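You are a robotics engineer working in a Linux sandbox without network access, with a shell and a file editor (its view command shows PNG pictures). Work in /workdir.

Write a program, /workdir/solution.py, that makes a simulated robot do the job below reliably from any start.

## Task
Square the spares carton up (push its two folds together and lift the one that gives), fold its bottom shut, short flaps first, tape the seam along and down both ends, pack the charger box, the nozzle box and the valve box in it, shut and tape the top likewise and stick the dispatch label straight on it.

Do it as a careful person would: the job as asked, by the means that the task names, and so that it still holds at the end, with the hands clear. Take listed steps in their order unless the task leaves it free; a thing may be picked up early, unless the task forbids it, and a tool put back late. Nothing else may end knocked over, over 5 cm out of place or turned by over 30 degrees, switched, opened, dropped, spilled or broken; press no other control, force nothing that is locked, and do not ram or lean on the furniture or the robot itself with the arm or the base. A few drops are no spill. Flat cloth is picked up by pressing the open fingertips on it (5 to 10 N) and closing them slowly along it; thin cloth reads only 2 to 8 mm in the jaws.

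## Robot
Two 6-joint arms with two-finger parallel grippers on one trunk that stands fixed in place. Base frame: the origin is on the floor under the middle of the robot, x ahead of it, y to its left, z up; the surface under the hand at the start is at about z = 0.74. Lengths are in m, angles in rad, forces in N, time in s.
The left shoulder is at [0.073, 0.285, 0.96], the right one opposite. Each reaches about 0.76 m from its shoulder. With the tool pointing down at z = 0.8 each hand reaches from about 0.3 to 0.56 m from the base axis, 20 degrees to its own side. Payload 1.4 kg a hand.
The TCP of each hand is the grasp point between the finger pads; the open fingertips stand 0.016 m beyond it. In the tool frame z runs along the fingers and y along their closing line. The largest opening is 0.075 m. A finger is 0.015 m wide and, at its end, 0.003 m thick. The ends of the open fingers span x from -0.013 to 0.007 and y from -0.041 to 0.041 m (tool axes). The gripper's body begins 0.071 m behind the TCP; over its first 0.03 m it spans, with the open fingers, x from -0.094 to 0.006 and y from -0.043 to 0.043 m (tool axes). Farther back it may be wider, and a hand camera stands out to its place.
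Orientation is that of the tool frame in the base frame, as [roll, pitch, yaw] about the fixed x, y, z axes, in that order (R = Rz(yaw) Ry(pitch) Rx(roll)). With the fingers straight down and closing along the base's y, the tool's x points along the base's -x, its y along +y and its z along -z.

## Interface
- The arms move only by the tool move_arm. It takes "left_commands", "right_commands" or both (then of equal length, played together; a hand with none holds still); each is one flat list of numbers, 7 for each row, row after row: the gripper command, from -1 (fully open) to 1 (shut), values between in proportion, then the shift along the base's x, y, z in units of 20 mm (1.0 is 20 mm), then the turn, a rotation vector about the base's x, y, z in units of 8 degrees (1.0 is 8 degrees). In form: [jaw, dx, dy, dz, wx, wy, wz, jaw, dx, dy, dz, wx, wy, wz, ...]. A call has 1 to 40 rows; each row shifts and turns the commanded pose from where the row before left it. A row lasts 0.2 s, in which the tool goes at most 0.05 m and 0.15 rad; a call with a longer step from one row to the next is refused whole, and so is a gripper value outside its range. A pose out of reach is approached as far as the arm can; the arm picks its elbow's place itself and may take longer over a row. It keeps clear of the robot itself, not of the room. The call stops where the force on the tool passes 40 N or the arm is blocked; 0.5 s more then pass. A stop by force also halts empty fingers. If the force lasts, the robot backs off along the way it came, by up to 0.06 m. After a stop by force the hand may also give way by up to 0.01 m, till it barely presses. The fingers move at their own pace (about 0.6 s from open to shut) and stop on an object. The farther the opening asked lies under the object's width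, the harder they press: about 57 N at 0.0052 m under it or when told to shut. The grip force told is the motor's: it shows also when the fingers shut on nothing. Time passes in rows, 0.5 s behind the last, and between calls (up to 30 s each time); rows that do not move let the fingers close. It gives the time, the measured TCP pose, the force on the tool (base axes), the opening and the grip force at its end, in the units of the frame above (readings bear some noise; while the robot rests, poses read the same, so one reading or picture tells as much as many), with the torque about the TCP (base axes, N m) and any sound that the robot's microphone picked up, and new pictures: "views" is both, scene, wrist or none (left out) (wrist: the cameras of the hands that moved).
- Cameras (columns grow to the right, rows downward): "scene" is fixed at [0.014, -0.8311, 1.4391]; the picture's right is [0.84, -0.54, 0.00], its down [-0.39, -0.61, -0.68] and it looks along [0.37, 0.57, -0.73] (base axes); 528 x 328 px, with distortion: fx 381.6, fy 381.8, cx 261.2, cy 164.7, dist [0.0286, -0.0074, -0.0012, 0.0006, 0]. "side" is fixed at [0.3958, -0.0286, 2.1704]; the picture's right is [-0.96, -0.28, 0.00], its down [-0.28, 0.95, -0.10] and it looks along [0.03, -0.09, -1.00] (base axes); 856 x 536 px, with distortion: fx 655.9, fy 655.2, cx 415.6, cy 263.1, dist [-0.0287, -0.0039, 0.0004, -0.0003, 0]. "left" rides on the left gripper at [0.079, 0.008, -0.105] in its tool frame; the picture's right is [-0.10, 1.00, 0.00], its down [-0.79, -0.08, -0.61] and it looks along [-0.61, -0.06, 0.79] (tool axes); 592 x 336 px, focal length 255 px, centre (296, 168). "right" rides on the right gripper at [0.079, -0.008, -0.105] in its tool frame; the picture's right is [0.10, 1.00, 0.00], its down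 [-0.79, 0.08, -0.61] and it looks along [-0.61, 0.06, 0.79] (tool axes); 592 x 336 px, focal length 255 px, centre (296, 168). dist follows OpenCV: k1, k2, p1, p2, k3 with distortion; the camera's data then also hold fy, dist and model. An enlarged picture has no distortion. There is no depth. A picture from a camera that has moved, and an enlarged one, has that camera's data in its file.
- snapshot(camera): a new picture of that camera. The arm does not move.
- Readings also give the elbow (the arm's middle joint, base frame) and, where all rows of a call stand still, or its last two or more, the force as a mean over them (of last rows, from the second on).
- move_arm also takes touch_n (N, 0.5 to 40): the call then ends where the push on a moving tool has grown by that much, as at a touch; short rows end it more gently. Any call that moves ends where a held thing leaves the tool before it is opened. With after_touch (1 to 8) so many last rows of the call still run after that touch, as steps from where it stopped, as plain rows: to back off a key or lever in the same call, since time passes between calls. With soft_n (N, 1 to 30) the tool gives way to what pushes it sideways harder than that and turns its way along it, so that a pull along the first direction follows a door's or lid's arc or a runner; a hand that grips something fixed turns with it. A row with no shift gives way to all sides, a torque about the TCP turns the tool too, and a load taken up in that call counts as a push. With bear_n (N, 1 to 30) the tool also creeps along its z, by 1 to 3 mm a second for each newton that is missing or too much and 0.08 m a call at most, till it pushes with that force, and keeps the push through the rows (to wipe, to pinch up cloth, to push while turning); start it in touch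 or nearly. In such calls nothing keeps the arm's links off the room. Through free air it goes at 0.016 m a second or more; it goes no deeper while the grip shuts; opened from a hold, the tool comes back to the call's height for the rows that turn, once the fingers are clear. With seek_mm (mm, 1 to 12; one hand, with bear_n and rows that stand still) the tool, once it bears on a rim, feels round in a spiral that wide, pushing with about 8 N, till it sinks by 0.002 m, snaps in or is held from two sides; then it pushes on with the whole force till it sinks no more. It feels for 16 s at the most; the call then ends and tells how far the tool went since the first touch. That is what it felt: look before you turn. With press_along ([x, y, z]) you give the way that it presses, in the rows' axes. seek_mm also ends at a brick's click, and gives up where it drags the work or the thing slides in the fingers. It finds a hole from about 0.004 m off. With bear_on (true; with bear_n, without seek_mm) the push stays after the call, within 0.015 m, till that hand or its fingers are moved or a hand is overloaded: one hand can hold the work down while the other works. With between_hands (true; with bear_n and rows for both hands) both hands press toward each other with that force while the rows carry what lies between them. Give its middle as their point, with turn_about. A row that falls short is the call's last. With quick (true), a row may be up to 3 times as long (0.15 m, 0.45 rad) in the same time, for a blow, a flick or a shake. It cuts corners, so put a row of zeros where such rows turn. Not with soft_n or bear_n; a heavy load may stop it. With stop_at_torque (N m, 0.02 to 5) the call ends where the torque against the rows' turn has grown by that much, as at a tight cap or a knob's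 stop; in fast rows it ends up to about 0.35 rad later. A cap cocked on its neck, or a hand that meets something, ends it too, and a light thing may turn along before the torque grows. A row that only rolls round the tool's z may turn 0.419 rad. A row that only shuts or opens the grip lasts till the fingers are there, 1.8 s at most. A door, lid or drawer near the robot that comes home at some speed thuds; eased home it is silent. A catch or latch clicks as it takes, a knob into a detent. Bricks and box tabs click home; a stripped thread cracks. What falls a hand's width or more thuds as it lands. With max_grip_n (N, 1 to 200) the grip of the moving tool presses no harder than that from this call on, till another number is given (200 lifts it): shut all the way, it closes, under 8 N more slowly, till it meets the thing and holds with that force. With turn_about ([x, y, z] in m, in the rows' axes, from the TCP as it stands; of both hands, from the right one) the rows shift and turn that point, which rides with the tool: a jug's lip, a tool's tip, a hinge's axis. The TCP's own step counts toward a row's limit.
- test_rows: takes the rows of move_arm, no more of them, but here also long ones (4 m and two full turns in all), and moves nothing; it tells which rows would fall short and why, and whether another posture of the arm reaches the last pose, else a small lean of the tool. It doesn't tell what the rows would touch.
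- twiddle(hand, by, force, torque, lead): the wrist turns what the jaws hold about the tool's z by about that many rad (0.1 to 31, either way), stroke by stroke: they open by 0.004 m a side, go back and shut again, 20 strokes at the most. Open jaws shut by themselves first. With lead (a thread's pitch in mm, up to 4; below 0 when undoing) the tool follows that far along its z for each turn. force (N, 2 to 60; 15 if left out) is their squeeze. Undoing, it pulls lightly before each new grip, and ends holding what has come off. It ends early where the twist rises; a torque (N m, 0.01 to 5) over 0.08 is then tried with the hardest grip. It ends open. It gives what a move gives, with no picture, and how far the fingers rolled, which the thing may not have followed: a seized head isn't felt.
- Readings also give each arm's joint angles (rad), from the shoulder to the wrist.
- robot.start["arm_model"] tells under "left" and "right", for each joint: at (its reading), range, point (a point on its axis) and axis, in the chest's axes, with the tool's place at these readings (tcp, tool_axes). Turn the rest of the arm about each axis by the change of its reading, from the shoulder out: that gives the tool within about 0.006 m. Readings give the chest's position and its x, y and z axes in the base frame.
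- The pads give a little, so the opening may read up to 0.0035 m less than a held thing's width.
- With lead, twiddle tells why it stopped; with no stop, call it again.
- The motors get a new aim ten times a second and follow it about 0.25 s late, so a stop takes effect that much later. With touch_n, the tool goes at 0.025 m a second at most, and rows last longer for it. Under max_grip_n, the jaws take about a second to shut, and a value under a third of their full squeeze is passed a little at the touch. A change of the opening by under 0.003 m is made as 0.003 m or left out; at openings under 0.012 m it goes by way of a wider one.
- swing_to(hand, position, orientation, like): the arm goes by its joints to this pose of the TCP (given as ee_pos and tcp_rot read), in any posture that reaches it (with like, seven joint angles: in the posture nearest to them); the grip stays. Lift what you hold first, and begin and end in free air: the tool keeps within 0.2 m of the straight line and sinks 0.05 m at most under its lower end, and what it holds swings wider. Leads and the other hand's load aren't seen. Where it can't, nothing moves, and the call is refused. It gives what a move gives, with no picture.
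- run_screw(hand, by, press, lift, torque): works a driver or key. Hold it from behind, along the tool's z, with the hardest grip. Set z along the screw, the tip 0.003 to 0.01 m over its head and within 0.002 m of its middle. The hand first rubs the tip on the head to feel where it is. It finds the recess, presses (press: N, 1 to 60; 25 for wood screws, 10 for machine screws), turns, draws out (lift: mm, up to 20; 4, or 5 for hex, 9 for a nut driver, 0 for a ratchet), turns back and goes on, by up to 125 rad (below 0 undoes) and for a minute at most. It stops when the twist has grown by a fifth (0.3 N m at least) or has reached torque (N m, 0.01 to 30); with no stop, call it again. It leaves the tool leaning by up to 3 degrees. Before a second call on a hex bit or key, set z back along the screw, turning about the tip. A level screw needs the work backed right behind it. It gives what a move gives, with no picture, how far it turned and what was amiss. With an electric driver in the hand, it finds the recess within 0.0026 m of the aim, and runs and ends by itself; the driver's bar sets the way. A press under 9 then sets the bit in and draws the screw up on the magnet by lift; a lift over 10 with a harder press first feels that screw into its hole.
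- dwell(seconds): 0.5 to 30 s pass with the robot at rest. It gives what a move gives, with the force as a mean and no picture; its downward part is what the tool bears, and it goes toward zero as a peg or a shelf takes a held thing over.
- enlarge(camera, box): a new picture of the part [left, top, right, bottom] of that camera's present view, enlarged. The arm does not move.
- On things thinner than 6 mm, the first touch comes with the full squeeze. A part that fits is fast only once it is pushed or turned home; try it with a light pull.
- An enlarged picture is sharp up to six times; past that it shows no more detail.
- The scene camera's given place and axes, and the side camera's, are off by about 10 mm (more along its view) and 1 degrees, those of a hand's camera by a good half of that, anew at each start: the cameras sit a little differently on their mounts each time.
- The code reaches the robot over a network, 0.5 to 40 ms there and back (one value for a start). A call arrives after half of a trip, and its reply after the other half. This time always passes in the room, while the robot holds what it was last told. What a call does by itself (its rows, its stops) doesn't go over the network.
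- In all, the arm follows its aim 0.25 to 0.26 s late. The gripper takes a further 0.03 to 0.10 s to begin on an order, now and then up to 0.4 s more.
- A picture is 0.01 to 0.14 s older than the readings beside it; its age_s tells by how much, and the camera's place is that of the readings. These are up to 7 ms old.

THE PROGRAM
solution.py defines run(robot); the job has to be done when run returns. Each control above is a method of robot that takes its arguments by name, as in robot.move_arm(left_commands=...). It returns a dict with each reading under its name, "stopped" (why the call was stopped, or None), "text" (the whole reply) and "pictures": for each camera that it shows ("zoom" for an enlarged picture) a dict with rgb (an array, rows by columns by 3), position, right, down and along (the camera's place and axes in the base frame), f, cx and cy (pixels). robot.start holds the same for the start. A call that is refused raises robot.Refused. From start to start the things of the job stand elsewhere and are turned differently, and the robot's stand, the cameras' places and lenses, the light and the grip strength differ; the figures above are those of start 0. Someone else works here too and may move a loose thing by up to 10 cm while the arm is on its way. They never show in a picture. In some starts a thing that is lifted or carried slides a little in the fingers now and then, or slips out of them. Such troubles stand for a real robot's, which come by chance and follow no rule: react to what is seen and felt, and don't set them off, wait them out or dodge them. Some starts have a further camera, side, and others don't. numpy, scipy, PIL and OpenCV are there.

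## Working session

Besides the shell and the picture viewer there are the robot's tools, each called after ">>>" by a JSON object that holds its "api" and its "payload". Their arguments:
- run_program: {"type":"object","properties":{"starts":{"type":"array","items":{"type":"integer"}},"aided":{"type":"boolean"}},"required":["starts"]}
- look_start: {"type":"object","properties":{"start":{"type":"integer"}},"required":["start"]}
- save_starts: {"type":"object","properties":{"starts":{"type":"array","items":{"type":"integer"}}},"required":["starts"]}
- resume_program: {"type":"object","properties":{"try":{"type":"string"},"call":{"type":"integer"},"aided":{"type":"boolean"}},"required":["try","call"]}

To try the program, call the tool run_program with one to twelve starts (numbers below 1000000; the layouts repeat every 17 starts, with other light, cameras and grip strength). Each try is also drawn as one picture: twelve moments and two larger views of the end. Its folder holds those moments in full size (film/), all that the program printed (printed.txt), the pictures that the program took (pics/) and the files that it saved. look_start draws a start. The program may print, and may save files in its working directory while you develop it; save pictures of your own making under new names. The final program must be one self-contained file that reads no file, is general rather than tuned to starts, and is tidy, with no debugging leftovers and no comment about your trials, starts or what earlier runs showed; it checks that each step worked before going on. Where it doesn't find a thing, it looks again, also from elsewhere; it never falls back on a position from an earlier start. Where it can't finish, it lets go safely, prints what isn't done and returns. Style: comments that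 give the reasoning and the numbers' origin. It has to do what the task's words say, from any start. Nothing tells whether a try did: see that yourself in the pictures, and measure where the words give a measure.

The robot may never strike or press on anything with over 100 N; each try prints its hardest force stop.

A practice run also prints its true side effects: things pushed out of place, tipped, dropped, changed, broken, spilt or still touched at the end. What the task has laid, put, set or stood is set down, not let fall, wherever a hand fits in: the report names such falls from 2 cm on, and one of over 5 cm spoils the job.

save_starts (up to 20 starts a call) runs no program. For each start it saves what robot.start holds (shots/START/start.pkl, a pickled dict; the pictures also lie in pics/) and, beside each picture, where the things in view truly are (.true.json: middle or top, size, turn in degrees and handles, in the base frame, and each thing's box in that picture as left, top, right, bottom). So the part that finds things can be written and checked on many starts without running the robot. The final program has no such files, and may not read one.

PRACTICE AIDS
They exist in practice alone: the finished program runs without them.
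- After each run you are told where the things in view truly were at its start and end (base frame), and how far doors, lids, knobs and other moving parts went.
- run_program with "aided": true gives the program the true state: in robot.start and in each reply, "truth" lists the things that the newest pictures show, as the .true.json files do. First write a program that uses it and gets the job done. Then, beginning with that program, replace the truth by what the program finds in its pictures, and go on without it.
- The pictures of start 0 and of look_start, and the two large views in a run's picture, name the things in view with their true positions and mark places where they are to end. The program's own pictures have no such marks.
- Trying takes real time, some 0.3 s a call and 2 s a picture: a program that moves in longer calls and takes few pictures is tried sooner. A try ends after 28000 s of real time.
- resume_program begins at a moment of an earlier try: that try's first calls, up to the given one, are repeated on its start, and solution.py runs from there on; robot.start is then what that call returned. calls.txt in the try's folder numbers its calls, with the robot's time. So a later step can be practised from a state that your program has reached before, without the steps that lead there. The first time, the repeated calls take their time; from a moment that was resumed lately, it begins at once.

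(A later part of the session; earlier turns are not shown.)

```bash
cd /workdir; cat src/f_square.py
```

```text
# ---------------------------------------------------------------------------------------------
# Squaring the carton up
# ---------------------------------------------------------------------------------------------

WORK_YAW = -62          # with the seam at this bearing, the right arm can take the gun over both ends


class Squarer(Bench):
    """Pushes the carton about, opens it into a tube and stands that on end."""

    @property
    def carton(self):
        return Carton(self.things["carton"])

    def spot(self):
        """Where both arms work best: 0.4 m out and 0.2 m to the right, if the table's edge and the leaflet allow."""
        front = leaflet_front(self.things["leaflet"]).corners()[:, 0].min()
        return next((x for x in np.arange(min(0.40, front - 0.17), 0.5, 0.005) if self.on_table(vec(x, -0.2)) > 0.12), 0.5), -0.2

    def see_carton(self, *variants, hands=HANDS):
        """Fit the carton anew from all cameras; these hands go where they see it well, and if need be both do."""
        opened = max(variant.get("shear", 0) for variant in (self.carton.values, *variants)) > FLAT
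        middle, give = self.carton.centre, 10 * (opened and not self.carton.sealed)
        for hands, count in ((hands, 1), (HANDS, 3)):
            views = [view for hand in hands for view in self.look(hand, middle, 0.36, count)]
            views += [self.snap(hand) for hand in HANDS if hand not in hands] + self.zooms(middle, 0.3)
            if self.refit("carton", views, *variants, shear=give) and (count > 1 or self.carton.lying or not any(map(self.hidden.get, LONGS))):
                self.maybe = []
                return
        raise Trouble("the carton is not as it should be")

    def pushes(self, goal):
        """Straight pushes on the carton's outline [(start, direction, length)], those first that bring it nearest to goal.

        It slides as a plate whose friction acts 0.7 of the way to its corners; the fingertip holds within 30 degrees of square."""
        carton = self.carton
        flat = carton.shear < 10
        firm = flat or not carton.lying     # on a lying tube only the end walls are firm, between the flaps
        half = vec(LENGTH / 2 + WIDTH / 2 * flat + BOARD, LONG_WALL / 2 + FLAP if carton.lying else WIDTH / 2 + BOARD, 0)
        sides = [(side, np.cross(Z, side)) for side in (X, Y, -X, -Y) if firm or side[0]]
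        reach, arm_of_friction = half * 0.8 if firm else vec(0, LONG_WALL / 2.5, 0), min(0.7 * norm(half), 0.14)
        starts, inward, ways = map(np.array, zip(*[(side * half + s * along * reach, -side, -turn(Z, carton.yaw + slant) @ side)
                                                   for side, along in sides for s in np.linspace(-1, 1, 7) for slant in (-25, 0, 25)]))
        rim = np.vstack([side * half + np.linspace(-1, 1, 9)[:, None] * np.cross(Z, side) * half for side in (X, Y, -X, -Y)])
        place, yaw = np.tile(vec(*carton.centre[:2], TABLE + 0.02), (len(ways), 1)), np.full(len(ways), np.radians(carton.yaw))
        allowed = min(0.012, self.room(place[0] + rim @ turn(Z, carton.yaw).T, "carton") - 0.002)
        found, alive = [], np.ones(len(ways), bool)

        def off():
            return np.hypot(norm(place[:, :2] - vec(goal["x"], goal["y"])), 0.2 * np.radians(wrap(np.degrees(yaw) - goal["yaw"])))

        before = off()
        for step in range(1, 15):
            axes = spin(Z, yaw)
            lever = np.cross(Z, (axes @ starts[..., None])[..., 0])
            force = ways - lever * ((lever * ways).sum(1) / (arm_of_friction ** 2 + norm(lever) ** 2))[:, None]
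            place, yaw = place + 0.01 * force, yaw + 0.01 * (lever * force).sum(1) / arm_of_friction ** 2
            alive &= (unit(force) * (axes @ inward[..., None])[..., 0]).sum(1) > cos(30)
            alive &= self.room(place[:, None] + rim @ np.swapaxes(axes, 1, 2), "carton") > allowed
            alive &= self.on_table(place) > min(0.11, self.on_table(carton.centre) - 0.003)
            after = off()
            found += [(after[i], i, 0.01 * step) for i in np.flatnonzero(alive & (after < before - 0.006))]
        height = TABLE + 0.018 * (not flat) if carton.lying else carton.top[2] - 0.04     # a push higher up would shear a lying tube
        best = {i: length for _, i, length in sorted(found, reverse=True)}
        order = dict.fromkeys(i for _, i, _ in sorted(found))
        return [(vec(*carton.centre[:2], height) + turn(Z, carton.yaw) @ starts[i], ways[i], best[i]) for i in order]

    def shove(self, goal):
        """One push with a fingertip toward the goal; False if there is none that helps."""
        carton = self.carton

        def ways(R):
            first = start - 0.022 * direction
            lift = Z * 0.004 * (self.on_table(first) < 0.01)        # to pass over the table's edge
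            before, end = tip_at(first + lift, R, 0), tip_at(start + lift / 2 + (length - 0.004) * direction, R, 0, 1.5 * direction)
            return [before.back(0.05), before.shifted(Z * 0.006), before, end, end.shifted(-0.02 * direction).back(0.04)]

        def score(hand, R):
            # A finger that leans into its way digs into the table, as friction swings it down.
            arm = self.arms[hand]
            give = arm.give(arm.joints(ways(R)[2])[0])[2]
            return min(self.comfort(hand, ways(R)[:3], "carton", touched=carton.blocks()), self.comfort(hand, ways(R)[3:], "carton"),
                       1 if start[2] > TABLE else 1.2 - give @ direction / give[2])

        for start, direction, length in self.pushes(goal)[:40]:
            options = [(abs(tilt) / 150 + abs(off) / 400 + abs(roll) / 400, hand, pointing(bearing(start - arm.mount) + off, tilt, roll))
                       for hand, arm in self.arms.items() for tilt in (-45, -25, 0, 20, 45) for off in (-50, 0, 50) for roll in (-60, 0, 60)]
            (hand, R), ease = self.choose(score, options)
            if ease > 0.3:
                break
        else:
            return False
        self.park(self.other(hand).name)
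        self.travel(hand, ways(R)[0])
        self.maybe = [dict(zip("xy", carton.centre + direction * length * 0.7))]
        self.rig.move(speed=0.08, **{hand: ways(R)[1]})
        self.rig.trim(hand)
        self.rig.move(speed=0.05, **{hand: ways(R)[2:]})
        self.see_carton({}, *self.maybe, hands=[hand])
        return True

    def clear_gun(self):
        """Get the tape gun out of the carton's way; gives whether it was moved."""
        raise NotImplementedError

    def bring(self, yaw, ease, enough):
        """Push the carton to a place near the work spot, till ease(carton) says that the next step has room enough."""
        def score(goal):
            return min(ease(goal), self.room(goal.points(), "carton") / 0.02)

        if ease(self.carton) < enough:
            x, y = self.spot()
            places = [((abs(dx - 0.04) + abs(dy + 0.04)) * 2 + abs(twist) / 100, self.carton.but(x=x + dx, y=y + dy, yaw=yaw + twist))
                      for dx in (0.02, 0.04, 0.06) for dy in (0.04, 0, -0.04, -0.08, -0.12, -0.16) for twist in (-12, 0, 12)]
            (goal,), best = self.choose(score, places)
            if best < 0.7 and self.clear_gun():
                (goal,), best = self.choose(score, places)
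            self.note("bring", goal.centre, goal.yaw, best, truth=False)
            for _ in range(12):
                if not self.shove(goal.values) or ease(self.carton) > enough:
                    break
        if ease(self.carton) < enough - 0.6:
            raise Trouble("the carton could not be pushed to a place with room")

    @staticmethod
    def squeeze(carton, steps, slide, lean, left_ahead, right_ahead):
        """Waypoints of both hands' shut fingertips at the two folds, for steps of (shear, force, share of the slide).

        The left one leans toward its fold and is pressed on the table as a stop. The right one stands upright
        and takes its fold up along the arc. Once the tube is well open, both slide it to the right. Then the right
        finger leans over its fold and bears down on it, so that friction on the table can take the left one's place."""
        u, w = carton.u, carton.w
        fold = vec(*carton.centre[:2], TABLE) - u * ((LENGTH + WIDTH * cos(carton.shear)) / 2 + 0.006)
        upright, left, right = frame(-Z, -w), [], []
        for shear, force, share in steps:
            shear = max(shear, carton.shear * (share == 0))
            at, wall, anchored, over = fold + u * slide * share, u * cos(shear) + Z * sin(shear), shear < 62, ramp(shear, 100, 30)
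            R = turn(w, -lean - (45 - lean) * share) @ turn(u, left_ahead) @ upright
            left.append(tip_at(at - u * (0.005 + 0.008 * (force == 0)) + wall * 0.028 * (not anchored), R, 0, u * force - Z * (2 + 0.6 * force) * (anchored and force > 0)))
            # The fold rides 8 to 20 mm up the finger's outer face, which flares by 15 degrees.
            face = turn(w, -15 - 20 * over) @ np.column_stack([u, Z])
            tip = WIDTH * wall + face @ vec(0.004, -min(0.008 + 0.00012 * shear, 0.02, WIDTH * sin(shear) - 0.003))
            R = turn(w, -20 * over) @ turn(u, right_ahead + 0.2 * min(shear, 90)) @ upright
            right.append(tip_at(at + u * (LENGTH + 0.002 + 0.024 * (force == 0)) + tip, R, 0, -u * force - Z * 5 * over * (force > 0)))
        return left, right

    def plan_squeeze(self, carton):
        """The slide and the hands' leans that suit this place best, and how well they do."""
        steps = [(0, 0, 0), (30, 1, 0), (65, 1, 0), (65, 1, 0.5), (65, 1, 1), (110, 1, 1)]

        def tube(slide, shear):
            x, y, _ = carton.centre + carton.u * slide
            return carton.but(x=x, y=y).sheared(shear)

        def ways(*plan):
            return [[path[0].shifted(Z * 0.04)] + path for path in self.squeeze(carton, steps, *plan)]

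        def fits(hand, *plan, **others):
            # The robot keeps 15 mm between its body and the posture that is commanded, which for a hard push lies far off.
            index = HANDS.index(hand)
            pushing = self.arms[hand].bulk(self.squeeze(carton, [(15, 30, 0)], *plan)[index])
            return min(self.comfort(hand, ways(*plan)[index], "carton", **others), BODY[1].gap(pushing[pushing[..., 3] < 0.04]).min() / 0.015 - 1)

        # The slide makes room for the tube to lean out over its left fold, and brings it to the work spot.
        room = {slide: self.room(tube(slide, 140).points(), "carton") / 0.02 for slide in np.arange(0, 0.15, 0.02)}
        options = [(abs(tube(slide, 85).centre[1] - self.spot()[1]) * 3 + (35 - lean) / 60 + abs(ahead - 10) / 200, slide, lean, ahead)
                   for slide in room for lean in (35, 25, 15) for ahead in (10, 25, 40)]
        left, left_ease = self.choose(lambda s, *o: min(room[s], fits("left", s, *o, 0)), options)
        right, right_ease = self.choose(lambda a: min(fits("right", *left, a, beside=ways(*left, a)[0]),
                                                      self.comfort("right", self.squeeze(carton, [(142, 1, 1)], *left, a)[1], "carton")),
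                                        [(abs(ahead - 10) / 200, ahead) for ahead in (-20, -5, 10, 25, 40)])
        return min(left_ease, right_ease), left + right, tube(left[0], 85)

    def square(self):
        """Push the folds together, lift the right one, and bend the tube past square so that it stays open."""
        def both(carton):
            ease, _, tube = self.plan_squeeze(carton)
            return min(ease, self.plan_rearing(tube)[0] - 0.2) if ease > 0 else ease

        self.bring(-85, both, 0.4)
        carton, rig, left = self.carton, self.rig, self.arms["left"]
        ease, plan, tube = self.plan_squeeze(carton)
        self.note("plan", np.array(plan), ease)

        def go(*steps, share=0, hands=HANDS, **options):
            ways = self.squeeze(carton, [(*step, share) for step in steps], *plan)
            rig.move(**{hand: way for hand, way in zip(HANDS, ways) if hand in hands}, **options)
            self.note(steps[-1], span())

        def span():
            return norm(left.tip() - self.arms["right"].tip())

        def starts(height):
            return {hand: way.shifted(Z * height) for hand, (way,) in zip(HANDS, self.squeeze(carton, [(0, 0, 0)], *plan))}

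        self.park(*HANDS)
        for hand, way in starts(0.04).items():
            self.travel(hand, way)
        self.glance("carton", *HANDS)
        carton = self.carton
        self.maybe = [carton.values, tube.values]
        rig.move(speed=0.06, **starts(0.005))
        rig.trim(*HANDS)
        go((0, 2), (0, 5), speed=0.03)
        if left.miss()[2] > 0.006:
            raise Trouble("the left fingertip did not get down to the table")
        left.bias += left.q - left.aim      # this arm is stiff here: its pushes have to count from where it has come to rest
        if carton.shear < 12:
            go((15, 12), speed=0.03, wait=0.4)
            flat = span()
            # The creases give at 15 to 20 N. The soft wrists bear that only briefly, so it comes as a short push.
            for force in (26, 29, 32):
                go((15, 15), (15, force), (15, force), (18, 15), (24, 14), (30, 12), rate=60, wait=0.4)
                if span() < flat - 0.006:
                    break
                go((15, 12), speed=0.04)
            # With the fold up by 30 degrees, the fingertips are about 12 mm nearer to each other.
            if not 0.006 < flat - span() < 0.03:
                raise Trouble("the fold did not give")
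        with suppress(Trouble):     # friction may keep the left fingertip from going up its wall; that counts as blocked, but does no harm
            go((45, 8), (58, 5), (65, 4), speed=0.05)
        go((65, 4), (78, 3.5), (90, 3), (100, 2.5), (110, 2), share=1, speed=0.06)
        rig.move(left=[left.here().back(0.05), left.here().back(0.1).shifted(Z * 0.02 - carton.u * 0.03)])
        self.note("left off")
        self.park("left")
        # A crease keeps about 0.6 of the farthest bend.
        go((120, 1), (130, 0.7), (142, 0.5), share=1, hands=["right"], speed=0.05, wait=2)
        go((125, 0.1), (110, 0.1), (95, 0.1), (80, 0), share=1, hands=["right"], speed=0.07)
        rig.move(right=self.arms["right"].here().shifted(Z * 0.04 + carton.u * 0.03))
        self.things["carton"] = tube.values
        self.see_carton({}, tube.sheared(58).values, tube.sheared(30).values)
        if self.carton.shear < 70:
            raise Trouble("the tube did not stay open")

    @staticmethod
    def rearing(carton, goal, along, slant, lead):
        """The left hand's waypoints for taking the tube by its upper flap and rolling it onto its far end at goal:
        two that bring the open fingers round the flap, and those from the grip to the set-down.

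        The fingers lie slanted on the flap, so that the roll is mostly one of the wrist. To keep the hand above the
        robot's plate, the flap is first bent up by lead degrees. Past 45 degrees the tube's foot would dig into the table
        if it were dragged, so the tube is carried clear, sagging on the crease, then set down and tipped upright."""
        tool = frame(vec(sin(slant), 0, -cos(slant)), -vec(cos(slant), 0, sin(slant)))
        foot = -vec(0, WIDTH / 2 + BOARD, carton.foot)
        first, last = (c.centre + c.axes @ foot for c in (carton, goal))
        sag = 9 + lead / 4

        def way(angle, lift, bend, jaw=0):
            share = min(angle / 75, 1)
            hinge, out, _ = carton.flap("far", -bend)
            grip = (hinge + out * (FLAP - 0.019) + carton.u * along - first) @ carton.axes
            level = turn(Z, carton.yaw + share * wrap(goal.yaw - carton.yaw))
            return Way(first + share * (last - first) + Z * lift + level @ turn(X, 90 - angle) @ grip, level @ turn(X, 90 - angle - bend) @ tool, jaw)

        around = Way(way(0, 0, 0).p, way(0, 0, lead).R, 0.05)
        return [around.shifted(0.04 * turn(carton.u, -lead / 2) @ -carton.w), around, way(0, 0, lead, 0.03)] \
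            + [way(angle, 0.035 * min(angle / 45, 1), np.interp(angle, (0, 50), (lead, sag))) for angle in range(15, 76, 10)] \
            + [way(75, 0, sag), way(83, 0, sag / 2), way(90, 0, 0)]

    def standing(self, carton):
        """The carton as it should stand: at the work spot, as nearly as the other things allow."""
        x, y = self.spot()
        goals = [(abs(dx) * 4 + abs(dy) * 4 + abs(twist) / 50, carton.but(x=x + dx, y=y + dy, yaw=WORK_YAW + twist, lying=False))
                 for dx in (-0.02, 0, 0.02, 0.04) for dy in (-0.06, -0.03, 0) for twist in (-10, 0)]
        return self.choose(lambda goal: min(1, self.room(goal.points(), "carton") / 0.03), goals, steady=True)[0][0]

    def plan_rearing(self, carton):
        """The place to stand the tube at and the grip that suit it best, and how well they do."""
        goal = self.standing(carton)
        grips = [(abs(along + 0.04) * 3 + abs(slant - 58) / 100 + lead / 100, along, slant, lead)
                 for along in (-0.01, -0.04, -0.07) for slant in (45, 58, 70, 80) for lead in (12, 25, 38)]
        grip, ease = self.choose(lambda *grip: self.comfort("left", self.rearing(carton, goal, *grip), "carton"), grips)
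        return ease, goal, grip

    def stand_up(self):
        """Stand the open tube on its far end."""
        self.bring(-80, lambda carton: self.plan_rearing(carton)[0], 0.05)
        rig, left = self.rig, self.arms["left"]
        _, goal, grip = self.plan_rearing(self.carton)
        self.note("plan", np.array(grip), _, goal.centre)
        self.park("right")
        self.travel("left", self.rearing(self.carton, goal, *grip)[0])
        self.glance("carton", "left")
        ways = self.rearing(self.carton, goal, *grip)
        self.maybe = [self.carton.values, goal.values, dict(self.carton.values, x=goal.values["x"], y=goal.values["y"], yaw=goal.yaw)]
        rig.move(speed=0.06, left=ways[0])
        rig.trim("left")
        rig.move(speed=0.06, left=ways[1:3])
        rig.grip("left", 0)
        if not left.holds():
            raise Trouble("the flap was missed")
        rig.move(speed=0.08, swivel=23, left=ways[3:-3])
        self.note("up", left.width)
        rig.move(speed=0.05, left=ways[-3:])
        self.things["carton"] = goal.values
        rig.grip("left", 0.045)
        rig.move(speed=0.08, left=left.here().back(0.06).shifted(Z * 0.02))
        self.see_carton()
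```

```bash
cd /workdir; cat dev/W; cat dev/h.py | head -120; cat src/z_job.py
```

```text
#!/bin/bash
# W [STATE] [limit]: dev solution.py for the whole job
s=None; [ -n "$1" -a "$1" != - ] && s="'$1'"
printf "import sys; sys.path.insert(0,'/workdir/dev')\nfrom h import *\ndef run(robot): whole(robot,$s,${2:-4})\n" > /workdir/solution.py
"""dev harness: builds src/*.py into the module job, logs, pickles"""
import os
os.environ.setdefault('OPENBLAS_NUM_THREADS','1'); os.environ.setdefault('OMP_NUM_THREADS','1')
import sys,glob,pickle,time,types,json,traceback,hashlib
SRC=''.join(open(f).read() for f in sorted(glob.glob('/workdir/src/*.py')))
INRUN='/runs/' in os.getcwd()
path=os.path.abspath('job_src.txt') if INRUN else '/tmp/job_src.py'
open(path,'w').write(SRC)
job=types.ModuleType('job'); sys.modules['job']=job; exec(compile(SRC,path,'exec'),job.__dict__)
from job import *
cv2.setNumThreads(1)
np.set_printoptions(precision=3,suppress=True,linewidth=220,legacy='1.25')
Top=[c for c in job.__dict__.values() if isinstance(c,type) and issubclass(c,Bench)][-1]
def things(r): return {t['name'].replace('spares carton','c'):t for t in r.get('truth') or []}
VERBOSE=[0]; DEV=[]
class Dev:
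    """wraps the robot: counts calls, keeps the truth, logs"""
    def __init__(s,robot,n=0):
        s.robot=robot; s.start=robot.start; s.Refused=robot.Refused; s.n=n; s.T=things(robot.start); s.fresh=set(s.T); s.t=robot.start.get('time_s',0); s.f=open('log.txt','w') if INRUN else sys.stdout; s.last=robot.start; DEV.append(s)
    def log(s,*a): print(f'[{s.n} {s.t:.0f}s]',*a,file=s.f); s.f.flush()
    def __getattr__(s,name):
        def call(**k):
            r=getattr(s.robot,name)(**k); s.n+=1; s.t=r.get('time_s',s.t); s.last=r
            if name in('snapshot','enlarge'): t=things(r); s.T.update(t); s.fresh=set(t)
            x=[l[:90] for l in r['text'].split('\n') if l.lower().startswith(('heard','sound'))]+[l[:5]+l[l.find('(row'):][:110] for l in r['text'].split('\n') if 'out of reach' in l]
            if VERBOSE[0] and name=='move_arm': s.log([l for l in r['text'].split('\n') if not l.startswith(('left_','right_','time_s','chest'))])
            if x: s.log('  ',x)
            return r
        return call
def dump(b,name=None):
    r=b.rig.robot; b.rig.robot=None
    for v in b.first.values(): v.maps={}
    try: pickle.dump((b.__dict__,r.n,r.T),open(name or f'state_{r.n}.pkl','wb'))
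    finally: b.rig.robot=r
def old(b):
    c=b.things['carton']; [b.__dict__.setdefault(k,v) for k,v in dict(first_box=.03,fallen=set(),hidden={},whim=0.,stuck=0,rubbed=False,label=None,packed=[],taped=0,maybe=[],gun_home=None,gun_left=None,taken=None).items()]; b.taken=b.taken if b.taken and len(b.taken)==4 else None
    if 'table_edges' not in b.__dict__: b.table_edges=np.array([[-1.,0,b.table_edge],[0,1,-.4]])
    if 'gains' not in b.__dict__:
        b.gains={k:np.ones(3) for k in b.errors}
        for v in b.first.values(): v.gains=b.gains
    if 'rests' in c: r=c.pop('rests'); c.update(lying=r=='lying',sealed=r=='base')
def restore(robot,name):
    D,n,T=pickle.load(open(name if name[0]=='/' else '/workdir/runs/'+name,'rb')); b=Top.__new__(Top); b.__dict__.update(D)
    [a.__dict__.setdefault('unsure',False) for a in b.arms.values()]
    old(b); d=Dev(robot,n); d.T=dict(T,**d.T); b.rig.robot=d; b.rig.read(robot.start); return b,d
def begin(robot):
    """a bench after its survey, from the cache if this start was surveyed before"""
    d=Dev(robot); b=Top(d); f='/workdir/dev/cache/'+hashlib.md5(np.round(robot.start['pictures']['scene']['position'],4).tobytes()).hexdigest()[:8]+'.pkl'
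    if os.path.exists(f):
        b.things,e,b.table_edges,T=pickle.load(open(f,'rb')); b.unseen=[]; old(b); d.T=dict(T,**d.T)
        for k in e: b.errors[k][:]=e[k]
    else:
        b.survey(); pickle.dump((b.things,b.errors,b.table_edges,d.T),open(f,'wb')); d.log(compare(b,d.T),b.spot())
    return b,d
def felt(self):
    """The force that the tool exerts, from how far the joints stay behind their command."""
    torque = (self.solve(*self.command)[0] - self.q - self.sag(self.q)) * STIFFNESS
    doubt = LAG * STIFFNESS * vec(1, 2, 2, 1, 1, 1)
    return np.linalg.lstsq(self.levers(self.q, self.point) / doubt[:, None], torque / doubt, rcond=None)[0]
Arm.felt=felt
JLOG=[]
_call=Rig.call
def call(r,control,**k):
    o=_call(r,control,**k)
    if control=='move_arm' and INRUN:
        for a in r.arms.values():
            if a.name+'_commands' in k: JLOG.append((r.robot.n,a.name,a.solve(*a.command)[0],a.q,a.aim,a.drift.copy(),a.bias.copy(),a.push,a.weight,sys._getframe(2).f_code.co_name))
        if len(JLOG)%20<2: pickle.dump(JLOG,open('joints.pkl','wb'))
    return o
Rig.call=call
def cstr(T,fresh=None):
    g=lambda n:(T['c '+n]['now'] if 'c '+n in T and (fresh is None or 'c '+n in fresh) else None)
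    f=lambda v:'-' if v is None else '%.0f'%v if abs(v)>9 or abs(v)<1 else '%.1f'%v
    t=T.get('c') if fresh is None or 'c' in fresh else None
    sh=[v for v in(g('left wall'),g('right wall')) if v is not None]
    o='sh '+f(sh[0] if sh else None)
    for e in('bottom','top'): o+=' %s '%e[0]+','.join(f(g(f'{k} {e} flap')) for k in('left','right','front','back'))
    if t: o+=' wall(%.3f,%.3f,%.3f) yaw %.0f tilt %.0f'%(*t['centre'],t['yaw'],t['tilt'])
    return o
def note(b,*a,truth=True):
    d=b.rig.robot; o=''
    if a[0]=='DONE' and INRUN: dump(b)
    if truth and INRUN and d.start.get('truth') is not None:
        d.snapshot(camera='side' if 'side' in b.first else 'scene'); o=cstr(d.T,d.fresh)
    d.log(*[round(x,3) if isinstance(x,float) else x for x in a],'|',o,'|',*['%s miss%s felt%s'%(h[0],np.round(r.miss()*1e3).astype(int),np.round(r.felt()).astype(int)) for h,r in b.arms.items() if r.push.any()])
Bench.note=note
def vstr(f): return ' '.join('%s %s'%(k,('%.3f' if k in'xy' else '%.0f')%v) for k,v in f.items() if isinstance(v,(int,float)) and v)+' (%.2f %d)'%(getattr(f,'support',0),getattr(f,'count',0))
_refit=Bench.refit
def refit(b,name,views,*a,**k):
    old=b.things[name]; ok=_refit(b,name,views,*a,**k); f=b.things[name]; d=b.rig.robot; who=sys._getframe(1).f_code.co_name
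    if who=='glance' and (name!=sys._getframe(1).f_locals['target']) and np.hypot(f['x']-old['x'],f['y']-old['y'])<.008: return ok
    d.log(who,name,vstr(f) if ok else 'NOT FOUND','|',cstr(d.T,d.fresh) if name=='carton' else compare(b,d.T,name))
    if INRUN:
        for v in views: v.maps={}
        pickle.dump((name,old,f,views,d.T),open(f'fit_{d.n}{name[0]}.pkl','wb'))
    return ok
Bench.refit=refit
def compare(b,T,only=None):
    o=[]
    for n,tn,dy,per in(('gun','red tape gun',0,360),('feeder','dispatch label',90,360),('leaflet','carton leaflet',90,360),('charger box',0,0,180),('nozzle box',0,0,180),('valve box',0,90,180)):
        t=T.get(tn or n); v=b.things.get(n)
        if only and n!=only: continue
        if t and v: o.append('%s %d,%d,%.0f(%.2f %d)'%(n[:3],(v['x']-t['centre'][0])*1e3,(v['y']-t['centre'][1])*1e3,wrap(v['yaw']-t['yaw']-dy,per),getattr(v,'support',0),getattr(v,'count',0)))
        elif not v: o.append(n[:3]+' MISSING')
    return ' '.join(o)
def steps(b,d,*names):
    """run steps, saving the state after each"""
    try:
        for n in names:
            getattr(b,n)() if isinstance(n,str) else n(); dump(b); d.log('DONE',n if isinstance(n,str) else '')
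    finally: d.log('cpu %.0f'%time.process_time())
def why(b,hand,ways,*without,touched=(),beside=None):
    a=b.arms[hand]; o=[]
    for i,w in enumerate(ways):
        q,sp=a.joints(w); m=np.minimum(q-RANGE[:,0],RANGE[:,1]-q)-vec(0,0,0,0,.25,0); S=a.spheres(q,ways[0].jaw)
        body=np.delete(S,15+np.flatnonzero(hand_spheres(0)[:,2]>TIP-.04),axis=0)
        g={n:min(k.gap(S).min() for k in obstacle(n,v)) for n,v in b.things.items() if n not in without}
        g.update(table=(body[:,2]-body[:,3]).min()-TABLE,self=sphere_gap(S[15:],S[:9]),body=min(k.gap(S[3:]).min() for k in BODY))
        if len(touched): g['touched']=min(k.gap(body).min() for k in touched)
        if beside: ot=b.arms[HANDS[hand=='left']]; bw=beside[min(i,len(beside)-1)]; g['arm']=sphere_gap(S,ot.spheres(ot.joints(bw)[0],beside[0].jaw))


# ---------------------------------------------------------------------------------------------
# The job
# ---------------------------------------------------------------------------------------------

class Job(Righter):
    """Takes the steps in their order, and picks up again after a mishap."""

    def check_hold(self):
        """What has slipped out of a hand is to be sought under it."""
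        self.rig.call("dwell", seconds=1.5)     # fingers that have lost their hold shut meanwhile
        if self.taken:
            name, hand, values, _ = self.taken
            arm = self.arms[hand]
            if not (arm.weight and arm.holds()):
                x, y, _ = arm.here().p + arm.here().R @ arm.weight_at
                self.things[name], self.taken = dict(values, x=x, y=y), None
                self.fallen.add(name)
                arm.let_go()

    def get_clear(self):
        """Both hands draw back, the right one first as the left may be steadying the carton."""
        with suppress(Trouble):     # where they push against each other, both have to ease off at once
            self.rig.move(**{hand: Way(*arm.true()[:2]) for hand, arm in self.arms.items()})
        for arm in list(self.arms.values())[::-1]:
            with suppress(Trouble):
                if arm.holds() and not arm.weight:
                    self.rig.grip(arm.name, min(arm.width + 0.035, OPEN))
                self.rig.move(speed=0.06, **{arm.name: arm.here().back(0.03).shifted(Z * 0.025)})
        for arm in list(self.arms.values()) * 2:
            with suppress(Trouble):
                if not arm.weight:
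                    self.park(arm.name)

    def put_back(self):
        """What is still carried after a mishap goes back to where it lay."""
        if self.taken:
            name, hand, values, pick = self.taken
            if name == "gun":
                self.see_gun()
                self.return_gun()
            else:
                self.put_box(hand, values, *pick[1:])
            self.park(hand)

    def take_stock(self):
        """See how things stand after a mishap."""
        if self.unseen:
            return
        guesses = [self.carton.but(**variant) for variant in ({}, *self.maybe)]
        self.see_carton(*[c.sheared(shear).values for c in guesses for shear in ([c.shear] if c.sealed else (FLAT, 12, 30, 58, 86) if c.lying else (65, 90, 115))])
        for name in BOXES:
            if name in self.things and self.carton.sealed and not self.carton.lying and norm((self.centre(name) - self.carton.centre)[:2]) < 0.16:
                self.check_in(name)
        self.refresh(*[name for name in LOOSE if name in self.things])
        if "gun" in self.things:
            self.keep_home()

    def next_step(self):
        """What is to be done now, as things stand: the step and its arguments."""
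        if self.unseen:
            return self.survey,
        if self.taken:
            return self.put_back,
        for name in LOOSE:
            if self.things.get(name, {}).get("rest"):
                return self.set_right, name
        carton = self.carton
        if carton.lying:
            return self.square if carton.shear < 70 else self.stand_up,
        if self.taped == 1 and not carton.sealed:
            return self.lay_down,
        if self.taped == 1 and len(self.packed) < len(BOXES):
            return self.pack_box, next(name for name in BOXES if name not in self.packed)
        if self.taped < 2:
            return self.seal if min(carton.values[name] for name in LONGS) > 42 else self.shut,
        if not self.stuck:
            return self.stick_label if self.label else self.take_label,
        return None if self.rubbed else (self.rub_again,)

    def attempt(self, step, *arguments):
        """Whether a step went through. Whatever goes wrong in it, the hands must still be brought to safety."""
        try:
            step(*arguments)
        except Exception as trouble:
            print(f"{step.__name__}: {trouble}")
            self.note_crash(trouble)
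            return False
        return True

    def work(self, next_step):
        """Take steps till none is left. One that has been begun seven times will not work out any more."""
        begun = Counter()
        while step := next_step():
            key = step[0].__name__, *step[1:], self.taped
            begun[key] += 1
            if begun[key] > 6:
                return
            self.whim = 0.25 * (begun[key] > 1)
            if not self.attempt(*step):
                for recovery in (self.check_hold, self.get_clear, self.put_back, self.check_hold, self.take_stock):
                    self.attempt(recovery)

    def finish(self):
        """Check the label, put the gun straight and draw both hands back; gives what is not done."""
        angle = None
        with suppress(Trouble):
            angle = self.label_angle() if self.stuck else None
        self.gun_tidy = not self.gun_home
        self.work(lambda: None if self.gun_tidy else (self.tidy_gun,))
        for hand in HANDS * 2:
            with suppress(Trouble):
                self.park(hand)
        done = {"square the carton up": "carton" in self.things and self.carton.shear > 70, "shut and tape its bottom": self.taped > 0,
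                **{"pack the " + name: name in self.packed for name in BOXES}, "shut and tape its top": self.taped > 1,
                "stick the label on straight": self.rubbed and angle is not None and abs(angle) < 5, "put the tape gun back": self.gun_tidy}
        return [what for what, is_done in done.items() if not is_done]


def run(robot):
    job = Job(robot)
    job.work(job.next_step)
    left_over = job.finish()
    print("Not done: " + "; ".join(left_over) if left_over else "The carton is packed, taped and labelled.")
```

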